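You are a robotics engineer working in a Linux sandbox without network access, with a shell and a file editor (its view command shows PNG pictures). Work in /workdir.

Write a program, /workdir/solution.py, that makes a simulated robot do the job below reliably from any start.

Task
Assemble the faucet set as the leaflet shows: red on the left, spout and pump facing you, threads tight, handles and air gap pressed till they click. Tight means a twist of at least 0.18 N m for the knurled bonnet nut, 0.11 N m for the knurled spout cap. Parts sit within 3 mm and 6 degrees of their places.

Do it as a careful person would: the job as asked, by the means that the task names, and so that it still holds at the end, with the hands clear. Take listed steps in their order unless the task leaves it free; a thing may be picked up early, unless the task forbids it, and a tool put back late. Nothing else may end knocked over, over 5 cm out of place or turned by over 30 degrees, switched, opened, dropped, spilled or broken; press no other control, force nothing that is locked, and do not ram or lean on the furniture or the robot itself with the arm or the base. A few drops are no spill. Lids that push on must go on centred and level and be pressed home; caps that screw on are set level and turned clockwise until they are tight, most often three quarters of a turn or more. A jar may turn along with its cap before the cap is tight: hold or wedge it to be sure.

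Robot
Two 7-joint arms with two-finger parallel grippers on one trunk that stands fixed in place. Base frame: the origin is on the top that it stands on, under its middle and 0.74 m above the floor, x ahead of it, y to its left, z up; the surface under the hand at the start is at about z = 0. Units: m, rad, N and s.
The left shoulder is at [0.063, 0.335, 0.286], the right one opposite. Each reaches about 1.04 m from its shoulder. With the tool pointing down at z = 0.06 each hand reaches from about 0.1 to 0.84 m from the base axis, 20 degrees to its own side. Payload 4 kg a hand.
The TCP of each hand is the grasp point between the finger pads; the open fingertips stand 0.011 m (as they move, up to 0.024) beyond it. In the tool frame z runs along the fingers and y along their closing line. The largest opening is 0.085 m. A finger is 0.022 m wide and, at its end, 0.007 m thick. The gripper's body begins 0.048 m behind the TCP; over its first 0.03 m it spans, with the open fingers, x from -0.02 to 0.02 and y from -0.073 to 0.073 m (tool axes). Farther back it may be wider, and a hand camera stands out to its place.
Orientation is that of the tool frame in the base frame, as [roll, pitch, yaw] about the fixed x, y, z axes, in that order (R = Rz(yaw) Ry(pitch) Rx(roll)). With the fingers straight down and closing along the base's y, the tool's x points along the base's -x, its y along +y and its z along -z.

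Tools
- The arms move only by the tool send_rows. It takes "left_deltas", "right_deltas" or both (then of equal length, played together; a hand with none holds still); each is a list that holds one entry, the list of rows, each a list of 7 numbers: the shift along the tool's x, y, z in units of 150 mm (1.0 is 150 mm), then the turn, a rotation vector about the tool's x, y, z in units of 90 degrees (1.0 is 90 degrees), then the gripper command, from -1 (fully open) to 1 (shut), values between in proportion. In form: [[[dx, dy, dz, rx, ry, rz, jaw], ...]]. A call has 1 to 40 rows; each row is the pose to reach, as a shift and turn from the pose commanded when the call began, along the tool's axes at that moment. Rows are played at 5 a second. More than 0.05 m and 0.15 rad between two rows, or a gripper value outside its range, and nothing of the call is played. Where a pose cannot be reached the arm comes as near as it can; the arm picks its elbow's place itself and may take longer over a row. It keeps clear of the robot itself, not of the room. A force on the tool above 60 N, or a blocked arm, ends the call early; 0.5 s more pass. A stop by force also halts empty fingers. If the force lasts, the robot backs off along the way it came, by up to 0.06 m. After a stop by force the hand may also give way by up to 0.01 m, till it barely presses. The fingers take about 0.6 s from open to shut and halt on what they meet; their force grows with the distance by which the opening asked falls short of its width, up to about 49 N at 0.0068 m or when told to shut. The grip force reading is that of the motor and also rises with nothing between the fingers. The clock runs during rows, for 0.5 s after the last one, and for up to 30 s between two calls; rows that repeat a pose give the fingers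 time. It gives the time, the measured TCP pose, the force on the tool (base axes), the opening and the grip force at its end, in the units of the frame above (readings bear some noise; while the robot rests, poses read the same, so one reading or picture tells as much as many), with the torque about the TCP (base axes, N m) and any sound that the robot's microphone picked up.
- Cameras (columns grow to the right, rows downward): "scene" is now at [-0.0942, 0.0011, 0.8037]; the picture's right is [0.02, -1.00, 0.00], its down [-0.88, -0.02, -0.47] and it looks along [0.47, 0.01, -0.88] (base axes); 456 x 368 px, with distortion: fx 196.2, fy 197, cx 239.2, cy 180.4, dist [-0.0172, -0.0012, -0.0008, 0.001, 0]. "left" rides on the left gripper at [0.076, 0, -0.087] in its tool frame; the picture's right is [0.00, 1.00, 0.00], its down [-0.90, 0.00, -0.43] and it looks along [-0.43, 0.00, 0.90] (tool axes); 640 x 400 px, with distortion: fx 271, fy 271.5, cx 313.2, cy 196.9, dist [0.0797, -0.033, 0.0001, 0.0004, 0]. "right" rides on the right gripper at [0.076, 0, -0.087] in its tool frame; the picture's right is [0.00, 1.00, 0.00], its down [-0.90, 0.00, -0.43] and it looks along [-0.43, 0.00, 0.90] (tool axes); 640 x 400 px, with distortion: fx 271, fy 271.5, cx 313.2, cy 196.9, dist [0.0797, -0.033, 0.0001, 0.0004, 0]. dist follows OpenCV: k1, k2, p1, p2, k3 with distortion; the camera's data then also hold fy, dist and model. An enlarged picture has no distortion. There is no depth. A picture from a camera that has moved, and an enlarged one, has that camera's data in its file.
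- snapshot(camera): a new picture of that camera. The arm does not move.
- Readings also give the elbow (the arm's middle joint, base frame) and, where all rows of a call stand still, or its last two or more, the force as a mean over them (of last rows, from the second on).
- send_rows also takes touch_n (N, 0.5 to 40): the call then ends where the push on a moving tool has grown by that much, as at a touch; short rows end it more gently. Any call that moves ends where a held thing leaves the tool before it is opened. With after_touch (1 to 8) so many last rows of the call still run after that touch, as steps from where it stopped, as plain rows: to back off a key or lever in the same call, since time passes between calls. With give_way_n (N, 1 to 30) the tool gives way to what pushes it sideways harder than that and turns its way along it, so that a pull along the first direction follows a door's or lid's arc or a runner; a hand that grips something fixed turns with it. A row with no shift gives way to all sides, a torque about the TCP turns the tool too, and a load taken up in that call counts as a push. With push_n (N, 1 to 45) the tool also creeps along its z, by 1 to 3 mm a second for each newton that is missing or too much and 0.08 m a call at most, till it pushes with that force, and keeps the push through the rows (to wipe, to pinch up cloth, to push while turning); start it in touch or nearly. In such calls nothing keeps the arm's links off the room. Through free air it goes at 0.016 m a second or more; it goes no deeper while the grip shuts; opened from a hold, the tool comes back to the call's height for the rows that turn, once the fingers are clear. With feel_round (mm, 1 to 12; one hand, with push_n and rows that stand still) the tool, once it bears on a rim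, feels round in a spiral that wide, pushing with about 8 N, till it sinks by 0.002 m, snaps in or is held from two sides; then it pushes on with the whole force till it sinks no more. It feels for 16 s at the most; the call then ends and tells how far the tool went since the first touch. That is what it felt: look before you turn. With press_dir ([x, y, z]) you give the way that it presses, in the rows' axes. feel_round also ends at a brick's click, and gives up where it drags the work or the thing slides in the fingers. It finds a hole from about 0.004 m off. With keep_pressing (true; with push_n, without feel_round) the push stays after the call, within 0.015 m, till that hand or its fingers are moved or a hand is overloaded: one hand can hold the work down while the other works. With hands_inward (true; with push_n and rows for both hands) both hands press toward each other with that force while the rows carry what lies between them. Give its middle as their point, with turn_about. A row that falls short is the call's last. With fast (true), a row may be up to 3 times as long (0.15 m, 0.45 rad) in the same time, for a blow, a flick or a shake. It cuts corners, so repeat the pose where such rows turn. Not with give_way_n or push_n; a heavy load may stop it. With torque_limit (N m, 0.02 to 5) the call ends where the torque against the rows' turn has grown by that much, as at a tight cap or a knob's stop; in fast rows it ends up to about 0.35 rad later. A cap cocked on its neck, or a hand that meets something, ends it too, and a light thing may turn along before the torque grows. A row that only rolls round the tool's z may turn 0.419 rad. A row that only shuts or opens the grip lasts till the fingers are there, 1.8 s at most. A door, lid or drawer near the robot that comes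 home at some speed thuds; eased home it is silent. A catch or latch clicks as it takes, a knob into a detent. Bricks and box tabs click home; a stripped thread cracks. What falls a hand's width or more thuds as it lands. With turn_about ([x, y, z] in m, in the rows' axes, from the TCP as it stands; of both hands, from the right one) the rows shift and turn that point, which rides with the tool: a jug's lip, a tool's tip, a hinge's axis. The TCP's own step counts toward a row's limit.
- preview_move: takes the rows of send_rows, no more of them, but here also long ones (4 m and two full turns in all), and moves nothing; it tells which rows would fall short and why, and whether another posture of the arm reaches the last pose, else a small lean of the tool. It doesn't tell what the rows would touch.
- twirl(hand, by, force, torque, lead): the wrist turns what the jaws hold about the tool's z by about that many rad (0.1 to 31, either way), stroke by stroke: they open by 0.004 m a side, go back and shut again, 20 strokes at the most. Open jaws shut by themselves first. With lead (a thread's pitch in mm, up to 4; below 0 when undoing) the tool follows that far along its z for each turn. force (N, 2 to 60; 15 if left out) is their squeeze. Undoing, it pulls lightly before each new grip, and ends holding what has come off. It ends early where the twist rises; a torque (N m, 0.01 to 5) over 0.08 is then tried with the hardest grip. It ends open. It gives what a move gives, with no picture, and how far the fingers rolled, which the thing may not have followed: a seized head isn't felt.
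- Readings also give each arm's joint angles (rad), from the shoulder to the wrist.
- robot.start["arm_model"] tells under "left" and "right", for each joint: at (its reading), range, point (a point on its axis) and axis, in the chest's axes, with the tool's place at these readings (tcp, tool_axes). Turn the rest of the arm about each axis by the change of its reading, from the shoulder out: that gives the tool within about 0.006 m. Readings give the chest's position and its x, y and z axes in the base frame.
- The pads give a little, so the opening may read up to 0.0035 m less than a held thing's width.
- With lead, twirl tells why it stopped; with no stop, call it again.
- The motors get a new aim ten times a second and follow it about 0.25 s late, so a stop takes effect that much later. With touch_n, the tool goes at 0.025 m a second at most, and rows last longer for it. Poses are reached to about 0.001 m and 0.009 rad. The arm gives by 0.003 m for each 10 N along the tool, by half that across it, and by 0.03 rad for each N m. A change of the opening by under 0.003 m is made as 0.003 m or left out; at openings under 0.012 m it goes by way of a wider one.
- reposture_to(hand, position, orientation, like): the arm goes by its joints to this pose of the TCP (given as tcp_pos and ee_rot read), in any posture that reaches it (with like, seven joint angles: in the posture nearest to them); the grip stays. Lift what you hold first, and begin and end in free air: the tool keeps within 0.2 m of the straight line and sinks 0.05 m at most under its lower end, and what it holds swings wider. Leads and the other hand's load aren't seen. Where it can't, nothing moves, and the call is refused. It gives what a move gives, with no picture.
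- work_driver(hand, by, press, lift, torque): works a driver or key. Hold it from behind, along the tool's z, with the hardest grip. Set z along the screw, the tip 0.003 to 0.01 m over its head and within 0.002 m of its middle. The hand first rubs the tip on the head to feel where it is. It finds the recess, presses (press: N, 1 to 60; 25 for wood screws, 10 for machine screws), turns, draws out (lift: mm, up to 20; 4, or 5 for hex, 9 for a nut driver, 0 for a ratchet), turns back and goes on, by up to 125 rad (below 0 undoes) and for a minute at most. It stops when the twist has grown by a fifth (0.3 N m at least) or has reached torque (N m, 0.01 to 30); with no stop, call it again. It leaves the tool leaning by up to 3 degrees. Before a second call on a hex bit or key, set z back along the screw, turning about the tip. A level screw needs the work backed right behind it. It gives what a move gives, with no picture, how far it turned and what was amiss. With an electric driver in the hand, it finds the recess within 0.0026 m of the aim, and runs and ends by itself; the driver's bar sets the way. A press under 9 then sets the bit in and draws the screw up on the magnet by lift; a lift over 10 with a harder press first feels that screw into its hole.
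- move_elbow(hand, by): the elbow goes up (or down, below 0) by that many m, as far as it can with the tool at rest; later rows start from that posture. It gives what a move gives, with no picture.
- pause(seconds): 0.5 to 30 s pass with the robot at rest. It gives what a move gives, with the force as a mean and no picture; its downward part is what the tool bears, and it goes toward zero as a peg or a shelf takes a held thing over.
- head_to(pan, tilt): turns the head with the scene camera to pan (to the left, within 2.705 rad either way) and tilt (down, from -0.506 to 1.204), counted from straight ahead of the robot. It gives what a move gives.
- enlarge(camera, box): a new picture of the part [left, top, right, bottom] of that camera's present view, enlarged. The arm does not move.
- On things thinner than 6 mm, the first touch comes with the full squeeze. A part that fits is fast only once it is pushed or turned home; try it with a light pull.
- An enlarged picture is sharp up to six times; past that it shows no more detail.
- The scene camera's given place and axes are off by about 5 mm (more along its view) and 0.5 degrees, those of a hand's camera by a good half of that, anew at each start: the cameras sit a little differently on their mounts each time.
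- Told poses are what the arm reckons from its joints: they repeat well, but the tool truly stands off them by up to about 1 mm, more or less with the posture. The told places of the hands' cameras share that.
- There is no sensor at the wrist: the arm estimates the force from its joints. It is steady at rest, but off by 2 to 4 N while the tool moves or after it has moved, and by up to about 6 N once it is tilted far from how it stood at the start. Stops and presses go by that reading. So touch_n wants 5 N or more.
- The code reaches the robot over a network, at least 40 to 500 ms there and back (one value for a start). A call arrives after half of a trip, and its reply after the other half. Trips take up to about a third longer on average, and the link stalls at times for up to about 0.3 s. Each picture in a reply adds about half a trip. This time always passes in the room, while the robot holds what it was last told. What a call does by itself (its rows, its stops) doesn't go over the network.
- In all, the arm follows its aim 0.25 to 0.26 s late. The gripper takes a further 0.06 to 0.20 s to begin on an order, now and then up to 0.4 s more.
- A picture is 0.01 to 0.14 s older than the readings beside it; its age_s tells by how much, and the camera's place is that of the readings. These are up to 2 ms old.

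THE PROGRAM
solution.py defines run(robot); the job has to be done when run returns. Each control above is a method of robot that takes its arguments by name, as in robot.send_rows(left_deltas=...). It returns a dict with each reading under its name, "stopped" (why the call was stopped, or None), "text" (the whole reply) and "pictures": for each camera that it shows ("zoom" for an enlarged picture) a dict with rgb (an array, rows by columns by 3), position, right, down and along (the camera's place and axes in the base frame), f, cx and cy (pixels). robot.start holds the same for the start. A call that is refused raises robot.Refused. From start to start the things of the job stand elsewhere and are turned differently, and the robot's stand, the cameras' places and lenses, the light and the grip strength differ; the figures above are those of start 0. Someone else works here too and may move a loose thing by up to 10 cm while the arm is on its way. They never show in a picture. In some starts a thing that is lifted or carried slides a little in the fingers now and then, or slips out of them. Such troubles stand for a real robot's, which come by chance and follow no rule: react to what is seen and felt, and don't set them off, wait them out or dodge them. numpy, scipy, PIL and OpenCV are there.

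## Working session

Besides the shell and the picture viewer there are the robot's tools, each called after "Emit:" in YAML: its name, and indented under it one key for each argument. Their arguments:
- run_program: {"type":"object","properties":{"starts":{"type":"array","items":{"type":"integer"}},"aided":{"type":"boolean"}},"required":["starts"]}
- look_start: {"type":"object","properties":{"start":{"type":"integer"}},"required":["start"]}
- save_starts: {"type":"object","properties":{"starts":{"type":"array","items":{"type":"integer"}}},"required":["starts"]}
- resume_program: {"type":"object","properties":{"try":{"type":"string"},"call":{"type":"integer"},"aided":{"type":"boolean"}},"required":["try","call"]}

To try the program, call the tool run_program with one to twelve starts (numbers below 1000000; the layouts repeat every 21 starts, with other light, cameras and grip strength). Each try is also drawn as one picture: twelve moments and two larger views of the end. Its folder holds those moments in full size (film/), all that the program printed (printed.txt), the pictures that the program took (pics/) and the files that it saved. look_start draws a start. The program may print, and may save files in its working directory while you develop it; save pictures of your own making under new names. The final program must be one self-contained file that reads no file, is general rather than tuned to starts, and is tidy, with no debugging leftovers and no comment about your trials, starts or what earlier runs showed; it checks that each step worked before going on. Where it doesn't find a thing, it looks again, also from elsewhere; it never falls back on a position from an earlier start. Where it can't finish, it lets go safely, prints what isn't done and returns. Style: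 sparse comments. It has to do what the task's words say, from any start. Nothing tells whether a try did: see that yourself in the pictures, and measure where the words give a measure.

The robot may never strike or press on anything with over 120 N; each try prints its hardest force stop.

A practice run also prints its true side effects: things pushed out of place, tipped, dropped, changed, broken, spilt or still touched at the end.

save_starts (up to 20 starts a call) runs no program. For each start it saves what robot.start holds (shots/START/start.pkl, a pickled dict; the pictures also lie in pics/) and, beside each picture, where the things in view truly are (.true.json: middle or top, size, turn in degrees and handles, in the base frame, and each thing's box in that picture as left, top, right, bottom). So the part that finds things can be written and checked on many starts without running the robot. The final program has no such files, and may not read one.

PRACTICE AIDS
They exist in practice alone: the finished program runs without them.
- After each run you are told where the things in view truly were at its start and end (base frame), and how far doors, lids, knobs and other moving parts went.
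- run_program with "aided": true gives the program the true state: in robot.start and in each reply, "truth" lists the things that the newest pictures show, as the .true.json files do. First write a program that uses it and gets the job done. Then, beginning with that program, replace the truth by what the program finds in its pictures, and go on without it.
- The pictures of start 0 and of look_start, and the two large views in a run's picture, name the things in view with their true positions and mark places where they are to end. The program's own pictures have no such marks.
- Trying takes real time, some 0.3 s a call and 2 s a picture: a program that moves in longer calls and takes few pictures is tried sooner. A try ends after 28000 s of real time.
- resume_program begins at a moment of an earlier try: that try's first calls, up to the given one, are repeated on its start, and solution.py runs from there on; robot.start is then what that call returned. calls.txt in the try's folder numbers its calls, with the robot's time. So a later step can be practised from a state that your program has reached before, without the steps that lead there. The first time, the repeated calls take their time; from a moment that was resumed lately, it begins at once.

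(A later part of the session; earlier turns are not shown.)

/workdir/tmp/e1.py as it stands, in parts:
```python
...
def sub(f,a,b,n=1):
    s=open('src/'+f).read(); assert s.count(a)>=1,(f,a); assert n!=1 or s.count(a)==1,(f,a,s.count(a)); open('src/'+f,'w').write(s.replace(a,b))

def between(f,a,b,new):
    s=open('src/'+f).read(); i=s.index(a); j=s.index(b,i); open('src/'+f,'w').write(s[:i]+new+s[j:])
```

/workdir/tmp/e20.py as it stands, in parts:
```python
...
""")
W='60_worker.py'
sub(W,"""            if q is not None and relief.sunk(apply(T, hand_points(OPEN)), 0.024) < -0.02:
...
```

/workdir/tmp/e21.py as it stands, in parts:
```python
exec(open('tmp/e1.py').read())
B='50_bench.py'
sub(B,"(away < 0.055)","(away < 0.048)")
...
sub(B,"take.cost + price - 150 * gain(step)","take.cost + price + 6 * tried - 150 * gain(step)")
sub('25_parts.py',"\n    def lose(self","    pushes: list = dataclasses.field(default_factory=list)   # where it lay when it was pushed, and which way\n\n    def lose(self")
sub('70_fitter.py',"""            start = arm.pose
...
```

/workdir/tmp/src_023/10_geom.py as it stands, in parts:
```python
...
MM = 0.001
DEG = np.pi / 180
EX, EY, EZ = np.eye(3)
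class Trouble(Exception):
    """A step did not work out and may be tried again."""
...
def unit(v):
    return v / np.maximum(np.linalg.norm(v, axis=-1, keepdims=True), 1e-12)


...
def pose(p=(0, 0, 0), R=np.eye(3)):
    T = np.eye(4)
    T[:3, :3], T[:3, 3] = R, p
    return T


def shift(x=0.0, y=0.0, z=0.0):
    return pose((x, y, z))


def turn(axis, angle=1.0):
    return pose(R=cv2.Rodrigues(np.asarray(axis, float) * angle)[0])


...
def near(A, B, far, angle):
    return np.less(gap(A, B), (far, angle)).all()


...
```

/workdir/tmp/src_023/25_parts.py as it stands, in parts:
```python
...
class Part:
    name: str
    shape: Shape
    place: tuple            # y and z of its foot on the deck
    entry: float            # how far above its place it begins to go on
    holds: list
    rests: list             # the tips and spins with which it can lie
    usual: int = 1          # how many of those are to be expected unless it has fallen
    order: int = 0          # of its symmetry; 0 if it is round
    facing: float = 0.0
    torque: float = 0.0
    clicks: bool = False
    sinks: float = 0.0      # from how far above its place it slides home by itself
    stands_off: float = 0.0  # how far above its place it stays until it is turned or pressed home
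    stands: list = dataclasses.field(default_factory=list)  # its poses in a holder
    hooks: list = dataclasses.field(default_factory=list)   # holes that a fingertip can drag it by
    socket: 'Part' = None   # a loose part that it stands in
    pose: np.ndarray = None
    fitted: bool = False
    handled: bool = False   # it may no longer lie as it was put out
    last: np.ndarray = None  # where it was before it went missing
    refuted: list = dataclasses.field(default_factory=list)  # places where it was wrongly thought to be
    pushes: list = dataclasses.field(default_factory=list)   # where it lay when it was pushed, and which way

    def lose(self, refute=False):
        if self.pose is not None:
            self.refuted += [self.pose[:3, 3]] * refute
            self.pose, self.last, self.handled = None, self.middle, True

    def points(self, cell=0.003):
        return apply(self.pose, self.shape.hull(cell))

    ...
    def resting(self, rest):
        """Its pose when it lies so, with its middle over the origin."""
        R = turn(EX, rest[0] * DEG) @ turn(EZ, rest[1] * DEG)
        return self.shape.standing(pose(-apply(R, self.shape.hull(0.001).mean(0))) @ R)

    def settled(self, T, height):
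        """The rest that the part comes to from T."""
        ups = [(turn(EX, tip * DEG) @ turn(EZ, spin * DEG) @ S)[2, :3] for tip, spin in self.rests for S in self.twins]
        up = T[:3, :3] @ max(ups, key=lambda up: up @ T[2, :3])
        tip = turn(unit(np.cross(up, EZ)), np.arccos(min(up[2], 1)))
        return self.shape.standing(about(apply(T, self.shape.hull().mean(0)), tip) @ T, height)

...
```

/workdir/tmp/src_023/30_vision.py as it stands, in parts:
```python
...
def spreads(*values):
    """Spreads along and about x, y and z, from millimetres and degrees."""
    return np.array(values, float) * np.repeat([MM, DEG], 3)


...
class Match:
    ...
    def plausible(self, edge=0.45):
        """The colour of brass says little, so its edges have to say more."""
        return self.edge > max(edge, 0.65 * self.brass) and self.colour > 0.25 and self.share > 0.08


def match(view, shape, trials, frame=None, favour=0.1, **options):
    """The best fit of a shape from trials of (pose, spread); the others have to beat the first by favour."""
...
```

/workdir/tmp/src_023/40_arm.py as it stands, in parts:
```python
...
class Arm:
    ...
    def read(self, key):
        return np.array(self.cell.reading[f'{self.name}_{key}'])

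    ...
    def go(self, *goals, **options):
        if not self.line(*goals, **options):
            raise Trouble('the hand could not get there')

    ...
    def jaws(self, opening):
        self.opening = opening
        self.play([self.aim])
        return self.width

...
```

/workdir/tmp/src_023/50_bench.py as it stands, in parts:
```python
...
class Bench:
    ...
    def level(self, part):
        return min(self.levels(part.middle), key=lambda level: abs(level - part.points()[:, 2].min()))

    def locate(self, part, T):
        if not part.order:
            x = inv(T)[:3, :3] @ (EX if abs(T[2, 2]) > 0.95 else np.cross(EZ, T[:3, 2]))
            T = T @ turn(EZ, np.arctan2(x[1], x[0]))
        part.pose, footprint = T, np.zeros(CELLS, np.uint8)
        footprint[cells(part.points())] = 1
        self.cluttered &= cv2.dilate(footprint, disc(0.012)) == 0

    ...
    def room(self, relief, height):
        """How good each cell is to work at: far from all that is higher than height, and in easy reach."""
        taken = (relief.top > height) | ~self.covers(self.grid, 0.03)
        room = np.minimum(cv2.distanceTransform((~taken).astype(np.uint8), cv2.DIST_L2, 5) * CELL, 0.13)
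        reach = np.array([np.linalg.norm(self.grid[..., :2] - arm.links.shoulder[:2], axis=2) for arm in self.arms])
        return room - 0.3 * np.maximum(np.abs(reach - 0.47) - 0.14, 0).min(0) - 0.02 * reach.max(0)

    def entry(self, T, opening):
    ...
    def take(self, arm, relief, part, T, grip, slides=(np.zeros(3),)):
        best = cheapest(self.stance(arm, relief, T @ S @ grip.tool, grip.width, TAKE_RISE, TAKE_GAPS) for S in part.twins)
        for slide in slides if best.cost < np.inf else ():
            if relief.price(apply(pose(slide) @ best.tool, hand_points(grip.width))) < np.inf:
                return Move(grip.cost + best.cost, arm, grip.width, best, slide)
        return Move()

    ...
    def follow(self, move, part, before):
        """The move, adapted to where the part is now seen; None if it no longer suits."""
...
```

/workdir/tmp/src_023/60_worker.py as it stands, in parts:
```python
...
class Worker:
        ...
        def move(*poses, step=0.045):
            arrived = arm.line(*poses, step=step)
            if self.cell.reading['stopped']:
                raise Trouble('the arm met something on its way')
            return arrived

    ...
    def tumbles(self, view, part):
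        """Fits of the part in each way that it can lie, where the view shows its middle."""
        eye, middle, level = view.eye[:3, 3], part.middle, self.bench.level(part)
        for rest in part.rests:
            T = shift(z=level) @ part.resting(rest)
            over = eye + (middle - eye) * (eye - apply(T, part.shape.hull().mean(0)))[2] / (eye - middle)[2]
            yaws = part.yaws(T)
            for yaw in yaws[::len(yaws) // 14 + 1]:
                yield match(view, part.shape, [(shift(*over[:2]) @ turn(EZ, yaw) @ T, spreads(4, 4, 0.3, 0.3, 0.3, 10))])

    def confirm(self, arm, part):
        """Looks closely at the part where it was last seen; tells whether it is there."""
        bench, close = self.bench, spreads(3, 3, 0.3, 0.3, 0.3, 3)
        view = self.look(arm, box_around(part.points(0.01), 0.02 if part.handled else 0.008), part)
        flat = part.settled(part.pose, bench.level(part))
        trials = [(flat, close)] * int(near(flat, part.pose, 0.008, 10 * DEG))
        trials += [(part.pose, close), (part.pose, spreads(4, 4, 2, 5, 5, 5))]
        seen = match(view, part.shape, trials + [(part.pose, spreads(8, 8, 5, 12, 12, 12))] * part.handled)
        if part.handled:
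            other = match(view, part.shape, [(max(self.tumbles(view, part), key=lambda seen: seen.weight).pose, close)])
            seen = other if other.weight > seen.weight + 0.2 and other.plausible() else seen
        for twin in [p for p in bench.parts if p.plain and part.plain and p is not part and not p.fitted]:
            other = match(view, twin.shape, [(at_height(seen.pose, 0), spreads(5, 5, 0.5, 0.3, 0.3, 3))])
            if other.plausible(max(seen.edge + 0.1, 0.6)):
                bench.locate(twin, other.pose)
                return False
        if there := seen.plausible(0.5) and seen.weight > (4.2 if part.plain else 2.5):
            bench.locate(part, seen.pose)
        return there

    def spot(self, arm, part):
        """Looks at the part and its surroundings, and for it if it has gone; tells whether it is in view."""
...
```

```bash
cd /workdir && cat src/70_fitter.py
```

```text
# ---------------------------------------------------------------- the job

PITCH = 1.5


class Fitter(Worker):
    def __init__(self, robot):
        super().__init__(robot)
        self.done = []
        self.aimed = None       # the arm and tool pose of the present attempt

    def approach(self, part, seat):
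        """Brings a hand close over the part, looking as it goes, until a plan fits what it sees."""
        bench, stuck = self.bench, 0
        for _ in range(8):
            if part.pose is None:
                self.seek(part)
            move = bench.plan(part, seat)
            if move.cost == np.inf:
                stuck += self.spot(self.overlook(part.middle * [1, 1, 0], 0.3), part)
                if stuck > 1 and seat and (other := bench.neighbour(part)):
                    self.move_aside(other)
                continue
            arm, before, self.aimed = move.arm, part.pose, (move.arm, move.take.tool)
            self.travel(arm, move.take.hover, move.take.posture)
            if not self.spot(arm, part):
                bench.misses.append(self.aimed)
            elif move := bench.follow(move, part, before):
                before, rise = part.pose, np.clip(part.points()[:, 2].max() - move.take.tool[2, 3], 0, 0.04) + 0.02
                arm.jaws(move.take.opening)
                arm.go(shift(z=rise) @ move.take.entry, step=0.025)
                if not self.confirm(arm, part):
                    bench.misses.append(self.aimed)
                elif move := bench.follow(move, part, before):
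                    return move
        part.lose(refute=True)
        raise Trouble('there is no way to take it')

    def reach_in(self, arm, tool):
        arm.aim = arm.pose
        if not arm.feel(self.bench.entry(tool, arm.opening)[0], tool):
            raise Trouble('the fingers met something on the way down')

    def draw_back(self, arm):
        arm.line(self.bench.entry(arm.aim, arm.opening)[0], step=0.012)

    def fetch(self, part, seat=True):
        """Takes the part up or, where it has no room for that, pushes it to where it has more."""
        move = self.approach(part, seat)
        arm, part.handled = move.arm, True
        arm.jaws(move.take.opening)
        self.reach_in(arm, move.take.tool)
        if not move.width:
            start = arm.pose
            part.pushes.append((part.middle, unit(move.slide)))
            arm.feel(pose(move.slide) @ arm.aim, step=0.003, force=12)
            part.pose = pose((arm.pose - start)[:3, 3] - unit(move.slide) * 0.006) @ part.pose
            arm.line(pose(-unit(move.slide) * 0.004) @ arm.aim, step=0.004)
            self.draw_back(arm)
            return move
        if abs(arm.jaws(0) - move.width) > 0.0045:
            raise Trouble('the fingers did not get it')
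        across = (inv(arm.pose) @ move.take.tool)[1, 3]
        arm.load, arm.held, arm.shown = part, shift(y=-across) @ inv(arm.pose) @ part.pose, None
        arm.go(shift(z=0.004) @ arm.aim, step=0.004)
        if move.slide.any() and not arm.feel(pose(move.slide) @ arm.aim, force=12):
            self.release(arm, move.take.opening)
            raise Trouble('it is caught under the deck')
        arm.go(shift(z=0.035) @ arm.aim, step=0.012)
        self.sight_load(arm)
        return move

    def move_aside(self, part):
        move = self.fetch(part, seat=False)
        if move.width:
            self.lay_down(move.arm)

    def carry(self, arm, goals, rise):
        """Takes the load over the best of the goals; gives that goal and the opening to let go with."""
        put = self.bench.put(arm, self.bench.relief(arm.load), inv(arm.held), arm.width, goals, rise)
        if put.cost == np.inf:
            raise Trouble('it cannot be put there as it sits in the fingers')
        self.aimed, hover = (arm, put.tool), at_height(put.tool, put.hover[2, 3])
        q = arm.links.inverse(hover, put.posture, 1.0)[0]
        self.travel(arm, *((put.hover, put.posture) if q is None else (hover, q)))
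        return put.tool @ arm.held, put.opening

    def release(self, arm, opening):
        part, arm.load = arm.load, None
        if part:
            part.pose = arm.pose @ arm.held
        arm.jaws(opening)
        self.draw_back(arm)

    def lay_down(self, arm):
        part = arm.load
        for _ in range(3):
            planned = arm.held
            goal, opening = self.carry(arm, self.bench.layings(part, self.bench.relief(part), planned), PUT_RISE)
            try:
                self.sight_load(arm)
            except Trouble:
                break
            if near(planned, arm.held, 0.004, 6 * DEG):
                break
        arm.feel(part.shape.standing(goal, -0.008) @ inv(arm.held), step=0.003, force=7)
        self.release(arm, opening)
        part.pose = part.settled(part.pose, 0)

    def line_up(self, arm, part, goal):
        """Lowers the load by eye to just over its way in; gives the goal as seen, or None if the load slid."""
        planned, error = arm.held, pose()
        height = self.bench.place(part)[2, 3] + (part.entry + 6) * MM
        for doubt in (1.5, 0.6, 0.4, 0.4):
            self.sight_load(arm)
            if not near(planned, arm.held, 0.004, 6 * DEG):
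                return None
            error = self.sight_place(arm, part, error, doubt)
            above = at_height(error @ goal, height)
            if near(part.pose, above, 0.0025, 2 * DEG):
                break
            arm.go(shift(z=0.015) @ above @ inv(arm.held), step=0.02)
            arm.feel(above @ inv(arm.held))
        return error @ goal

    def peck(self, arm):
        """Sets the load down lightly round about what stops it, until it finds its way in."""
        stop = arm.pose
        for i in range(1, 28):
            aside = pose(turn(EZ, 2.4 * i)[:3, 0] * 0.00062 * np.sqrt(i + 2)) @ stop
            arm.play([at_height(arm.aim, stop[2, 3] + 0.002)] + [shift(z=up * MM) @ aside for up in (2, 2, 0, -2.4, -2.4)])
            if arm.pose[2, 3] < stop[2, 3] - 0.0009:
                return True
        return False

    def sink(self, arm, part, goal):
        """Lowers the load onto its place, giving way to what guides it; tells whether it got there."""
        home, tool = self.bench.place(part)[2, 3], goal @ inv(arm.held)
        let_fall = goal[2, 3] > home + 0.003
        slack = max(min((part.entry - part.stands_off) / 2, 6), part.sinks) * MM

        def excess():
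            return (arm.pose @ arm.held)[2, 3] - max(goal[2, 3] + 0.003, home + part.stands_off * MM + slack)

        start, calm, bottom = arm.pose, arm.force, tool[2, 3] - (0 if let_fall else 0.003)
        arm.aim, planned, goals = start, arm.held, [at_height(tool, start[2, 3] - 0.004)]
        for _ in range(6):
            if arm.feel(*goals, at_height(tool, bottom), step=0.0025, force=6) and let_fall:
                arm.feel(shift(z=home - goal[2, 3]) @ arm.aim, step=0.0015, force=6)
                arm.line(shift(z=0.001) @ arm.aim)
                break
            before, goals = excess(), []
            arm.push(9)
            side = (arm.force - calm) * [1, 1, 0]
            if excess() > 0:
                self.sight_load(arm)
            if excess() <= 0 or not near(planned, arm.held, np.inf, 4 * DEG):
                break
            if np.linalg.norm(side) > 3.5:
                arm.line(pose(side * 0.00015 + EZ * 0.001) @ arm.aim)
            elif excess() > before - 0.002 and not self.peck(arm):
                break
            tool = arm.aim
        self.sight_load(arm)
        if excess() > 0:
            arm.line(at_height(arm.aim, start[2, 3] + 0.01), step=0.008)
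            self.sight_load(arm)
            return False
        return True

    def duck(self, arm, part):
        """Opens wide and lowers the hand, so that what juts out over a finger comes off it and is not dragged along."""
        relief, arm.load, arm.opening = self.bench.relief(part), None, 0.052
        hand, ahead = hand_points(arm.opening), arm.aim @ shift(z=tip_reach(arm.width) - tip_reach(arm.opening))
        room = -max(relief.sunk(apply(T, hand), 0.002) for T in (ahead, self.bench.entry(ahead, arm.opening)[0]))
        arm.line(ahead, ahead)
        arm.feel(shift(z=-np.clip(room - 0.006, 0, 0.02)) @ ahead, step=0.003, force=7)
        self.draw_back(arm)

    def seat(self, arm, part):
        bench, blocked = self.bench, 0
        for _ in range(5):
            goal, opening = self.carry(arm, bench.seatings(part, bench.relief(part)), part.entry * MM + PUT_RISE)
            goal = self.line_up(arm, part, goal)
            if goal is None:
                continue
            if self.sink(arm, part, goal):
                x, y, _ = np.abs(apply(arm.held, part.shape.hull())).T
                if ((x < 0.03) & (y > arm.width / 2 + 0.012)).any():
                    self.duck(arm, part)
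                else:
                    self.release(arm, opening)
                part.pose = bench.seated(part, part.stands_off * MM)
                return self.check(part, part.stands_off, arm)
            blocked += 1
            if blocked == 2:
                break
        raise Trouble('it does not go on')

    def inspect(self, part, high=0.0, arm=None):
        """Tells whether the part is seen to sit on its place, at most so many mm too high."""
        place, swivels = self.bench.place(part), part.order == 1
        for arm in (None if swivels else arm, None):
            box = box_around(part.points(0.01), 0.025 if swivels else 0.008)
            view = self.look(arm or self.overlook(part.middle, 0.24), box, part)
            frame, start = pose(place[:3, 3] + EZ * (part.middle - place[:3, 3])), part.pose
            if part.order:
                trials = [(start @ turn(EZ, yaw * DEG), spreads(2, 2, 1.5, 0.7, 0.7, 7)) for yaw in (0, 18, -18, 38, -38)]
                start = start @ turn(EZ, yaw_of(inv(start) @ match(view, part.shape, trials, frame).pose))
            trials = [(start, spreads(1.5, 1.5, 1.5, 0.7, 0.7, 3)), (start, spreads(4, 4, 4, 5, 5, 8))]
            trials += [(shift(z=rise) @ start, spreads(4, 4, 4, 6, 6, 10)) for rise in (0.008, 0.016)]
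            seen = match(view, part.shape, trials, frame, 0.12)
            there, off = seen.plausible() and seen.weight > 2.5, apply(seen.pose @ inv(place), frame[:3, 3]) - frame[:3, 3]
            if there and np.less([np.hypot(*off[:2]), off[2], lean_of(seen.pose)], [0.006, (high + 3) * MM, 4 * DEG]).all():
                part.pose = seen.pose
                part.pose = self.bench.seated(part, high * MM)
                return True
        if there:
            part.pose = seen.pose
        return False

    def check(self, part, high=0.0, arm=None):
        part.fitted = self.inspect(part, high, arm)
        if not part.fitted:
            if part.socket and not self.inspect(part.socket):
                part.socket.fitted = False
                part.lose()
            raise Trouble('it does not sit right')

    def come_over(self, part, grips, turns=(0.0,)):
        """Brings a hand over the fitted part, for a grip with room for these turns; gives the tool's goal."""
        bench, options = self.bench, []
        relief = bench.relief(part)
        for arm, grip, S in itertools.product(self.arms, grips, part.twins):
            T = part.pose @ S @ grip.tool
            stances = [bench.stance(arm, relief, about(part.pose[:3, 3], turn(EZ, a)) @ T, grip.width, 0.08, (0.005,))
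                       for a in turns]
            cost = max(stance.cost for stance in stances) + grip.cost + (arm is not self.active)
            if cost < np.inf:
                options.append((cost + 0.2 * np.abs(stances[0].posture - arm.joints).sum(), arm, stances[0]))
        if not options:
            raise Trouble('there is no room to get at it')
        _, arm, stance = min(options, key=lambda option: option[0])
        self.aimed = arm, stance.tool
        self.travel(arm, stance.hover, stance.posture)
        error = self.sight_place(arm, part)
        arm.jaws(stance.opening)
        arm.go(shift(z=0.005) @ error @ stance.entry, step=0.02)
        return arm, error, error @ stance.tool

    def screw(self, part, by):
        """Screws the part down or, below 0, up; tells whether it got tight and how far the fingers rolled."""
        grip = cheapest(part.grips)
        grip = dataclasses.replace(grip, tool=shift(z=0.002) @ grip.tool)
        arm, _, tool = self.come_over(part, [grip], (0, 1.0, -1.0))
        self.reach_in(arm, tool)
        rolled = 0
        for _ in range(4 if by > 0 else 1):
            arm.call('twirl', hand=arm.name, by=by, force=20, torque=part.torque * (1 if by > 0 else 3),
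                     lead=np.sign(by) * PITCH)
            rolled += abs(self.cell.reading.get('fingers rolled', 0))
            if tight := 'rose to the torque' in self.cell.reading['text']:
                break
        self.release(arm, grip.width + 0.012)
        return tight, rolled

    def tighten(self, part):
        tight, rolled = self.screw(part, 30)
        part.pose = self.bench.seated(part)
        if not tight:
            self.check(part, part.stands_off, self.active)
            raise Trouble('it does not get tight')
        if rolled < 10 and not self.inspect(part, 0, self.active):
            self.screw(part, -22)
            part.fitted = False
            raise Trouble('it jammed on its thread')

    def press(self, part):
        tips = Grip(shift(z=part.shape.hull()[:, 2].max()) @ downward() @ shift(z=-tip_reach(0)), 0, 0, True)
        arm, _, tool = self.come_over(part, [tips])
        arm.feel(shift(z=-0.01) @ tool, step=0.003, force=7)
        for force in (30, 45):
            if not self.cell.clicked:
                arm.push(force)
        if not self.cell.clicked:
            arm.line(shift(z=-0.018) @ arm.aim, step=0.001)
        arm.aim = arm.pose
        arm.line(shift(z=0.045) @ arm.aim, step=0.015)
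        arm.jaws(OPEN)
        part.pose = self.bench.seated(part)
        if not self.cell.clicked:
            self.check(part, part.stands_off, arm)
            raise Trouble('it did not click')

    def face(self, part):
        """Swivels the part until it stands as in the leaflet; tells whether that was needed."""
        for turned in range(4):
            angle = wrap(yaw_of(self.bench.place(part)) - yaw_of(part.pose), 2 * np.pi / part.order)
            if abs(angle) < 3 * DEG:
                return turned > 0
            arm, error, tool = self.come_over(part, [grip for grip in part.grips if grip.seats], np.linspace(0, angle, 4))
            self.reach_in(arm, tool)
            width, swivel = arm.jaws(0), about(apply(error, part.pose[:3, 3]), turn(EZ, angle / 20))
            arm.play([np.linalg.matrix_power(swivel, i + 1) @ tool for i in range(20)], touch_n=15)
            part.pose = arm.pose @ inv(tool) @ part.pose
            self.release(arm, width + 0.01)
            part.pose = self.bench.seated(part, part.stands_off * MM)
            self.check(part, part.stands_off, arm)
        raise Trouble('it does not turn as the leaflet shows')

    def install(self, part):
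        if part.fitted and part.order == 1:
            self.check(part)
        if part.socket and not part.socket.fitted:
            self.install(part.socket)
        for _ in range(5):
            if part.fitted:
                break
            move = self.fetch(part)
            self.cell.clicked = False
            if move.seats:
                self.seat(move.arm, part)
            elif move.width:
                self.lay_down(move.arm)
        if not part.fitted:
            raise Trouble('it cannot be taken in a way that fits')
        if part.order == 1 or part.order == 4 and not self.cell.clicked:
            self.face(part)
        if part.torque:
            self.tighten(part)
        if part.clicks and not self.cell.clicked:
            self.press(part)

    def review(self):
        """Looks the finished faucet over and turns back what has swung aside."""
        named = {part.name: part for part in self.bench.parts}
        if not self.inspect(named['spout']):
            raise Trouble('the spout is not seen in its place')
        if self.face(named['spout']):
            self.tighten(named['spout cap'])
        self.install(named['soap pump'])

    def let_go(self):
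        """Frees the hand at work, laying down what it holds or looking where that has fallen."""
        arm = self.active
        if arm is None or self.bench.pose is None:
            return
        part = arm.load
        if part and arm.width > 0.003:
            self.lay_down(arm)
            return
        self.release(arm, min(arm.width + 0.01, OPEN))
        if part and np.hypot(*(part.pose - self.bench.place(part))[:2, 3]) < 0.05:
            part.pose = guess = self.bench.seated(part, part.stands_off * MM)
            part.fitted = self.inspect(part, part.stands_off)
            if part.pose is not guess:
                return
        if part:
            part.lose()

    def persist(self, name, step, *arguments):
        """Tries a step until it has worked, clearing up after each failure."""
        for attempt in range(9):
            try:
                if attempt:
                    self.let_go()
                step(*arguments)
                self.done.append(name)
                return
            except Exception as trouble:
                print(f'{name}: {trouble}')
                self.bench.misses += [self.aimed] * (self.aimed is not None)
                self.aimed = None
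        raise Trouble(f'gave up on the {name}')

    def give_up(self):
        """Lays down what a hand still holds or, failing that, lowers it until it touches and lets go."""
            self.let_go()
        for arm in [arm for arm in self.arms if arm.load]:
            with contextlib.suppress(Trouble):
                arm.feel(at_height(arm.aim, 0))
            self.release(arm, min(arm.width + 0.01, OPEN))

    def clear_hands(self):
        for arm in sorted(self.arms, key=lambda arm: arm is not self.active):
            self.park(arm)

    def work(self):
        steps = [('survey', self.survey), *[(part.name, self.install, part) for part in self.bench.parts],
                 ('last look', self.review)]
        try:
            self.persist('start', self.clear_hands)
            for step in steps:
                self.persist(*step)
        except Trouble as trouble:
            print(f'Not done, since it {trouble}:', ', '.join(name for name, *_ in steps if name not in self.done))
            self.give_up()
        with contextlib.suppress(Trouble):
            self.persist('end', self.clear_hands)


def run(robot):
    Fitter(robot).work()
```

```bash
cd /workdir; cat dev/trace.py dev/t6.py dev/truth.py; cat tmp/job.sh tmp/lg.sh
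```

```text
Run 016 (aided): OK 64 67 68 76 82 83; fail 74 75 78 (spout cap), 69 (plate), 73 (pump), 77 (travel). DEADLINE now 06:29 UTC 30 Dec
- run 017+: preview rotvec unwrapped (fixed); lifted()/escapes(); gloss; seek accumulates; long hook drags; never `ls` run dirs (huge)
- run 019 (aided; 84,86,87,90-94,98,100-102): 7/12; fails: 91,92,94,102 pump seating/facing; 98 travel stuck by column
import time, pickle, sys, traceback
np.set_printoptions(precision=1, suppress=True, linewidth=200)
LOG = open('log.txt', 'w'); T0 = time.time()
def say(*a): print(*a, file=LOG, flush=True)
def extra(d):
    return ' | '.join(l[:170] for l in d['text'].split('\n') if not l.startswith(('time_s', 'left_', 'right_', 'chest', 'head pan', 'left joints', 'right joints', 'stops so far')))
_call = Cell.call
def call(s, name, **kw):
    s.n = getattr(s, 'n', 0) + 1
    d = _call(s, name, **kw); e = extra(d)
    e = e.replace('the force on the tool changed by as much as was asked', 'touch').replace("; the commanded pose now lies on the row's line, as far along as the tool got", '')
    if name == 'enlarge': s.last = d['pictures']['zoom']
    elif e and e != 'every row is in reach' and name not in ('snapshot', 'head_to') or name == 'reposture_to': say('    >', s.n, name, *[f.name for f in traceback.extract_stack()[-5:-7:-1]], e[:330])
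    return d
Cell.call = call
def truth_of(w, part, T=None, th=None):
    T = part.pose if T is None else T
    l = [t for t in th or w.cell.reading.get('truth') or [] if t['name'] == TN.get(part.name, part.name)]
    if not l or T is None: return None, ''
    c = apply(T, true_mid(part))
    t = min(l, key=lambda t: np.linalg.norm(c - t['centre']))
    return t, 'err%s lean %.0f/%s' % ((c - t['centre']) / MM, lean_of(T) / DEG, t['tilt'])
_look = Worker.look
def look(w, arm, points, *ignored):
    v = _look(w, arm, points, *ignored); c = w.cell
    why = sys._getframe(1 + (sys._getframe(1).f_code.co_name == '<listcomp>')).f_code.co_name
    n = 'v%04d_%s' % (c.n, why); p = dict(c.last)
    cv2.imwrite(n + '.jpg', p.pop('rgb')[:, :, ::-1], [cv2.IMWRITE_JPEG_QUALITY, 97, cv2.IMWRITE_JPEG_SAMPLING_FACTOR, cv2.IMWRITE_JPEG_SAMPLING_FACTOR_444])
    p.update(cam=arm.name, tool=arm.pose, width=arm.width, truth=c.reading.get('truth'), deck=w.bench.pose, eye=v.eye, wood=c.wood[arm.name], joints=[a.joints for a in w.arms],
             parts={q.name: (q.pose, q.fitted) for q in w.bench.parts}, job=getattr(w, 'job', None), load=arm.load and arm.load.name, held=arm.held, shown=arm.shown, clutter=np.packbits([w.bench.bare, w.bench.cluttered]) if why in ('spot', 'scans', 'confirm') else None, ignored=[q.name for q in ignored])
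    pickle.dump(p, open(n + '.pk', 'wb'))
    return v
Worker.look = look
def traced(cls, name, after=None):
    f = getattr(cls, name)
    def g(w, *a, **k):
        M.clear(); r = f(w, *a, **k); say(w.cell.n, 't%.0f' % w.cell.reading['time_s'], name, after(w, r, *a) if after else ''); return r
    setattr(cls, name, g)
def tilt(T): return np.arccos(-T[2, 2]) / DEG
_match = match; M = []; _agree = agreement; A = [0]
def match(*a, **k): M.append(_match(*a, **k)); return M[-1]
def agreement(*a): A[0] = _agree(*a); return A[0]
def lk(): return 'like ' + ' / '.join('%.2f %.2f %.2f w%.1f #%d' % (m.edge, m.colour, m.share, m.weight, m.trial) for m in M[:1] + M[1:][-2:])
def true_at(w, part):
    t = truth_of(w, part, w.bench.place(part))[0]
    return t and 'TRUE %s yaw %s tilt %s z %s' % ((np.array(t['centre']) - w.F) / MM, t['yaw'], t['tilt'], t['foot_top_z'])
traced(Worker, 'find_deck', lambda w, r: ((w.bench.pose[:3, 3] - w.F) / MM, round(yaw_of(w.bench.pose) / DEG, 2), round(A[0], 2)))
traced(Worker, 'find_mount', lambda w, r, a: '%s %s %s %.2f' % (a.name, w.cell.mounts[a.name][:3, 3] / MM, rotvec(w.cell.mounts[a.name]) / DEG * 10, A[0]))
_sd = Worker.sight_deck
def sight_deck(w, a):
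    for d in _sd(w, a): say('deck', a.name, (np.array(d[:2]) - w.F[:2]) / MM, '%.2f %.2f' % (d[2] / DEG, A[0])); yield d
Worker.sight_deck = sight_deck
traced(Worker, 'survey', lambda w, r: ' | '.join('%s %s' % (p.name, truth_of(w, p, None, w.cell.robot.start.get('truth'))[1][3:] if p.pose is not None else 'MISSING') for p in w.bench.parts))
traced(Worker, 'confirm', lambda w, r, a, p: '%s %s %s' % (r, lk(), truth_of(w, p)[1]))
traced(Worker, 'seek', lambda w, r, p, *a: '%s %s %s' % (p.name, p.pose[:3, 3] / MM, truth_of(w, p)[1]))
traced(Worker, 'sight_place', lambda w, r, a, p, *x: 'shift %s %.2f' % (((r @ w.bench.place(p))[:3, 3] - w.bench.place(p)[:3, 3] + (w.bench.pose[:3, 3] - w.F) * w.F.any()) / MM, A[0]))
traced(Fitter, 'approach', lambda w, m, p, seat: ('' if seat else 'ASIDE ' + p.name) + '%s w%.0f open %.0f tilt %.0f cost %.1f %.1f seats %s at %s slide %s' % (m.arm.name, m.width / MM, m.take.opening / MM, tilt(m.take.tool), m.cost, m.take.cost, m.seats, m.take.tool[:3, 3] / MM, m.slide / MM))
traced(Fitter, 'lay_down')
traced(Fitter, 'duck', lambda w, r, a, p: 'tilt %.0f tcp z %.0f' % (tilt(a.pose), a.pose[2, 3] / MM))
traced(Fitter, 'peck', lambda w, r, a: r)
traced(Fitter, 'screw', lambda w, r, *a: r)
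traced(Fitter, 'review')
traced(Fitter, 'reach_in', lambda w, r, a, T: 'miss %s' % ((a.pose - T)[:3, 3] / MM))
traced(Fitter, 'sink', lambda w, r, a, p, g: '%s tilt %.0f off %s F %s %s' % (r, tilt(a.pose), (p.pose - g)[:3, 3] / MM, a.read('wrist_force'), true_at(w, p)))
_insp = Fitter.inspect
def inspect(w, p, *x):
    M.clear(); r = None
    try: r = _insp(w, p, *x); return r
    finally:
        if M: off = inv(w.bench.place(p)) @ M[-1].pose; say(w.cell.n, 'inspect', r, lk(), 'off', off[:3, 3] / MM, 'lean %.1f yaw %.1f' % (lean_of(off) / DEG, yaw_of(off) / DEG), true_at(w, p))
Fitter.inspect = inspect
_sl = Worker.sight_load
def sight_load(w, a):
    h = a.held; M.clear()
    try: _sl(w, a)
    finally:
        D = a.held @ inv(h); c = apply(h, a.load.shape.hull().mean(0))
        say(w.cell.n, 'load w%.1f moved %s %s ' % (a.width / MM, (apply(D, c) - c) / MM, rotvec(D) / DEG), lk(), truth_of(w, a.load)[1])
Worker.sight_load = sight_load
_acall = Arm.call
def acall(a, name, aim=None, **k):
    before = a.pose
    try: return _acall(a, name, aim, **k)
    finally:
        if name == 'twirl' or 'push_n' in k or ('touch_n' in k and sys._getframe(4).f_code.co_name in ('sink', 'press')):
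            say('   ', 'twirl' if name == 'twirl' else 'push' if 'push_n' in k else 'feel', 'went', (a.pose - before)[:3, 3] / MM, 'tip %.1f' % ((a.pose[2, 3] - tip_reach(max(a.width, 0))) / MM),
                'foot %.1f' % ((a.pose @ a.held)[2, 3] / MM) if a.load else '', 'F', a.read('wrist_force'), a.read('wrist_torque') * 100)
Arm.call = acall
_inst = Fitter.install
def install(w, part):
    w.job = part.name; say('=====', part.name, 'real %.0f' % (time.time() - T0))
    try: _inst(w, part)
    except Trouble as e: say('!!!!!', w.cell.n, part.name, e); raise
Fitter.install = install
def begin(robot):
    w = Fitter(robot); w.F = np.zeros(3)
    if robot.start.get('truth'): w.F = true_parts([], robot.start['truth'])[:3, 3]
    return w

_persist = Fitter.persist
def persist(w, name, step, *a):
    def guarded(*a):
        try: return step(*a)
        except Trouble: raise
        except Exception: say(traceback.format_exc()); print('BUG', traceback.format_exc()[-200:]); raise Trouble('bug')
    return _persist(w, name, guarded, *a)
Fitter.persist = persist
class Late(BaseException): pass
_c2 = Cell.call
def _timed(s, name, **kw):
    if s.reading['time_s'] > 4500: raise Late()
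    return _c2(s, name, **kw)
Cell.call = _timed
def run(robot):
    w = begin(robot)
    try: w.work()
    except Late: print('LATE')
    except Exception: say(traceback.format_exc()); print(traceback.format_exc()[-300:])
    finally: print('real %.0f sim %.0f' % (time.time() - T0, w.cell.reading['time_s']), [p.name for p in w.bench.parts if not p.fitted])
TN = {'spout': 'swivel spout', 'spout cap': 'knurled spout cap', 'hot handle': 'hot faucet handle', 'cold handle': 'cold faucet handle', 'pump collar': 'soap pump collar', 'hot bonnet nut': 'knurled bonnet nut', 'cold bonnet nut': 'knurled bonnet nut'}
def true_mid(part):
    P = part.shape.skin[:, :3]
    return {'spout': np.array([0.082, 0, 0.048]), 'soap pump': np.array([0.0305, 0, 0.0545])}.get(part.name, (P.min(0) + P.max(0)) / 2)
def true_pose(part, t):
    yaw = t['yaw'] * DEG
    if part.name == 'spout': R = turn(EZ, yaw - np.pi / 2) @ turn(EY, t['tilt'] * DEG)
    elif part.name == 'soap pump': R = turn(EZ, yaw - np.pi / 2) if t['tilt'] < 45 else turn(EZ, yaw + np.pi) @ turn(EY, 7.5 * DEG) @ turn(EX, -np.pi / 2)
    else: R = turn(EZ, yaw)
    return pose(t['centre']) @ R @ pose(-true_mid(part))
def true_parts(parts, things):
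    for part in parts:
        l = sorted([t for t in things if t['name'] == TN.get(part.name, part.name)], key=lambda t: -t['centre'][1] * part.place[0])
        if l and not (part.name == 'cold bonnet nut' and len(l) == 1): part.pose = true_pose(part, l[0])
    sp = [t for t in things if t['name'] == 'swivel spout'][0]['centre']
    return shift(round(sp[0] - 0.071, 3), sp[1] + 0.385)
#!/bin/bash
# job.sh run 'job name' lines [width] : compact log from the first start of that job
awk -v j="===== $2 real" 'index($0,j)==1{f=1} f' runs/$1/log.txt | sed -E 's/ t[0-9]+ / /; s/; the commanded pose.*//; s/ +/ /g; s/\[ /[/g' | grep -vE "${5:-sight_place|confirm True}" | cut -c1-${4:-165} | head -$3
#!/bin/bash
# lg.sh run from to : compact log lines between call numbers
awk -v a=$2 -v b=$3 '{n=($1==">"||$1=="!!!!!")?$2:$1; if(n~/^[0-9]+$/)c=n+0; if(c>=a&&c<=b)print}' runs/$1/log.txt | sed -E 's/ t[0-9]+ / /; s/send_rows play //; s/; the commanded pose.*//; s/ +/ /g; s/\[ /[/g' | grep -vE "${4:-XXXX}" | cut -c1-${5:-150}
```

```bash
cd /workdir && cat > tmp/ed.py <<'EOF'
exec(open('tmp/e1.py').read())
sub('70_fitter.py', "for i in range(1, 28):", "for i in range(1, 70):")
between('70_fitter.py', "            if not self.spot(arm, part):\n                bench.misses", "        part.lose(refute=True)\n        raise Trouble('there is no way", '''            if self.spot(arm, part) and (move := bench.follow(move, part, before)):
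                before, rise = part.pose, np.clip(part.points()[:, 2].max() - move.take.tool[2, 3], 0, 0.04) + 0.02
                arm.jaws(move.take.opening)
                arm.go(shift(z=rise) @ move.take.entry, step=0.025)
                if self.confirm(arm, part) and (move := bench.follow(move, part, before)):
                    return move
            bench.misses.append(self.aimed)
''')
sub('60_worker.py', '''        for rest in part.rests:
            T = shift(z=level) @ part.resting(rest)
            over''', '''        if part.order == 1:
            rolled = part.settled(part.pose @ turn(EZ, np.pi), level)
            yield match(view, part.shape, [(rolled, spreads(4, 4, 0.3, 0.3, 0.3, 10))])
        for rest in part.rests:
            T = shift(z=level) @ part.resting(rest)
            over''')
sub('60_worker.py', '''        seen = match(view, part.shape, trials + [(part.pose, spreads(8, 8, 5, 12, 12, 12))] * part.handled)
        if part.handled:
''', '''        trials += [(part.pose, spreads(8, 8, 5, 12, 12, 12))] * part.handled
        trials += [(part.pose @ shift(x * MM), spreads(5, 5, 0.3, 0.3, 0.3, 3)) for x in (15, -15, 30, -30) if part.order == 2]
        seen = match(view, part.shape, trials)
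        if part.handled:
''')
sub('60_worker.py', '''        if there := seen.plausible(0.5) and seen.weight > (4.2 if part.plain else 2.5):
            bench.locate(part, seen.pose)
''', '''        if there := seen.plausible(0.5) and seen.weight > (4.2 if part.plain else 2.5) * np.sqrt(seen.share):
            bench.locate(part, seen.pose)
            flat = part.settled(part.pose, level := bench.level(part))
            if part.points()[:, 2].min() < level - 0.001 and near(flat, part.pose, 0.004, 4 * DEG):
                bench.locate(part, flat)
''')
sub('50_bench.py', '''        return room - 0.3 * np.maximum(np.abs(reach - 0.47) - 0.14, 0).min(0) - 0.02 * reach.max(0)
''', '''        room -= 0.2 * np.maximum(0.22 - self.grid[..., 0], 0)
        return room - 0.3 * np.maximum(np.abs(reach - 0.47) - 0.14, 0).min(0) - 0.02 * reach.max(0)
''')
between('25_parts.py', "    place: tuple ", "\n    def lose", '''    place: tuple                # y and z of its foot on the deck
    entry: float                # how far above its place it begins to go on
    holds: list
    rests: list                 # the tips and spins with which it can lie
    usual: int = 1              # how many of those are to be expected unless it has fallen
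    order: int = 0              # of its symmetry; 0 if it is round
    facing: float = 0.0
    torque: float = 0.0
    clicks: bool = False
    sinks: float = 0.0          # from how far above its place it slides home by itself
    stands_off: float = 0.0     # how far above its place it stays until it is turned or pressed home
    stands: tuple = ()          # its poses in a holder
    hooks: tuple = ()           # holes that a fingertip can drag it by
    socket: 'Part' = None       # a loose part that it stands in
    pose: np.ndarray = None
    fitted: bool = False
    handled: bool = False       # it may no longer lie as it was put out
    last: np.ndarray = None     # where it was before it went missing
    refuted: tuple = ()         # places where it was wrongly thought to be
    pushes: tuple = ()          # where it lay when it was pushed, and which way
''')
sub('25_parts.py', "self.refuted += [self.pose[:3, 3]] * refute", "self.refuted += (self.pose[:3, 3],) * refute")
sub('70_fitter.py', "part.pushes.append((part.middle, unit(move.slide)))", "part.pushes += ((part.middle, unit(move.slide)),)")
EOF
python3 tmp/ed.py && ./build.sh && grep -n "stands=\|hooks=" src/25_parts.py; sed -n 1,60p dev/off.py
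```

```text
140:                      [(0, 0)], order=2, facing=np.pi / 2, sinks=12, hooks=[(-0.1, 0, 0), (0.1, 0, 0)]))
147:                      stands=[shift(z=0.012) @ turn(EY, 3 * DEG)]))
168:                      [(90, -7.5), (-90, 7.5)], usual=2, order=1, facing=np.pi, sinks=13, stands=[shift(z=0.003)],
"""offline helpers"""
import glob,pickle,time,sys,os,json
for _f in sorted(glob.glob('/workdir/src/*.py')): exec(compile(open(_f).read(),_f,'exec'))
exec(open('/workdir/dev/truth.py').read())
np.set_printoptions(precision=2,suppress=True,linewidth=200)
def pic(n):
    n=n[:-3] if n.endswith('.pk') else n
    p=pickle.load(open(n+'.pk','rb')); p['rgb']=cv2.imread(n+('.png' if os.path.exists(n+'.png') else '.jpg'))[:,:,::-1].copy(); return p
def vpic(run,n): return pic(glob.glob('/workdir/runs/%s/v%04d_*.pk'%(run,n))[0])
class Rb: Refused=KeyError
_W={}
def world(run,p=None):
    k=int(run.split('start')[1])%21
    if 'cat' not in _W:
        _W['cat']=catalogue(); import copy
        globals()['catalogue']=lambda: [copy.copy(q) for q in _W['cat']]
        for n in ('valve_shape','deck_shape','jig_shape'): globals()[n]=functools.cache(globals()[n])
    if _W.get('k')!=k: _W['k']=k; _W['s']=pickle.load(open('/workdir/shots/%d/start.pkl'%k,'rb'))
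    r=Rb(); r.start=_W['s']; w=Fitter(r)
    for q in w.bench.parts: q.refuted=[]
    if p is not None: restore(w,p)
    return w
def restore(w,p):
    w.bench.pose=p['deck']
    for q in w.bench.parts: q.pose,q.fitted=p['parts'][q.name]
    if p.get('clutter') is not None: w.bench.bare,w.bench.cluttered=np.unpackbits(p['clutter']).reshape(2,*CELLS)>0
    for a,j in zip(w.arms,p['joints']): w.cell.reading[a.name+'_joint angles']=j
def named(w,n): return [q for q in w.bench.parts if q.name==n][0]
def view_of(w,p):
    v=View(p,p['eye'],p['wood']); v.robot=v.depths([(finger_shape(p['width']),p['tool']),(limb_shape(600),pose()),*w.arms[0].limbs,*w.arms[1].limbs])
    t=v.depths(w.bench.things(*[named(w,n) for n in p['ignored']])); k=2*int(.003*v.f/max(v.eye[2,3]-.05,.12))+1
    v.front=np.min([v.robot,t,cv2.erode(t,np.ones((k,k),np.uint8))+.01],axis=0); return v
def draw(view,rgb,items,k=1,crop=None):
    im=cv2.resize(rgb[:,:,::-1],None,fx=k,fy=k,interpolation=cv2.INTER_CUBIC) if k!=1 else rgb[:,:,::-1].copy()
    allp=[]
    for it in items:
        sh,T=it[:2]; col=it[2] if len(it)>2 else (255,0,255)
        P,N=view.edges(sh,T,view.depths([(sh,T)]))
        uv=(view.project(P)[0]+.5)*k; allp.append(uv)
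        for u,v in uv.astype(int): cv2.circle(im,(u,v),0 if k<2 else 1,col,-1)
    if crop and len(np.vstack(allp)):
        uv=np.vstack(allp); c=(uv.min(0)+uv.max(0))/2; h=max(uv.max(0)-uv.min(0))*.6+4
        im=cv2.resize(cv2.getRectSubPix(im,(int(2*h),int(2*h)),tuple(map(float,c))),(crop,crop),interpolation=cv2.INTER_AREA)
    return im
def sheet(ims,cols,f='tmp/a.png'):
    H=max(i.shape[0] for i in ims);W=max(i.shape[1] for i in ims)
    ims=[np.pad(i,((0,H-i.shape[0]),(0,W-i.shape[1]),(0,0))) for i in ims]; ims+=[ims[0]*0]*(-len(ims)%cols)
    cv2.imwrite(f,np.vstack([np.hstack(ims[i:i+cols]) for i in range(0,len(ims),cols)]))
def label(im,t): 
    im=np.ascontiguousarray(im); cv2.putText(im,t,(2,12),0,.42,(0,0,0),3); cv2.putText(im,t,(2,12),0,.42,(0,255,255),1); return im
```

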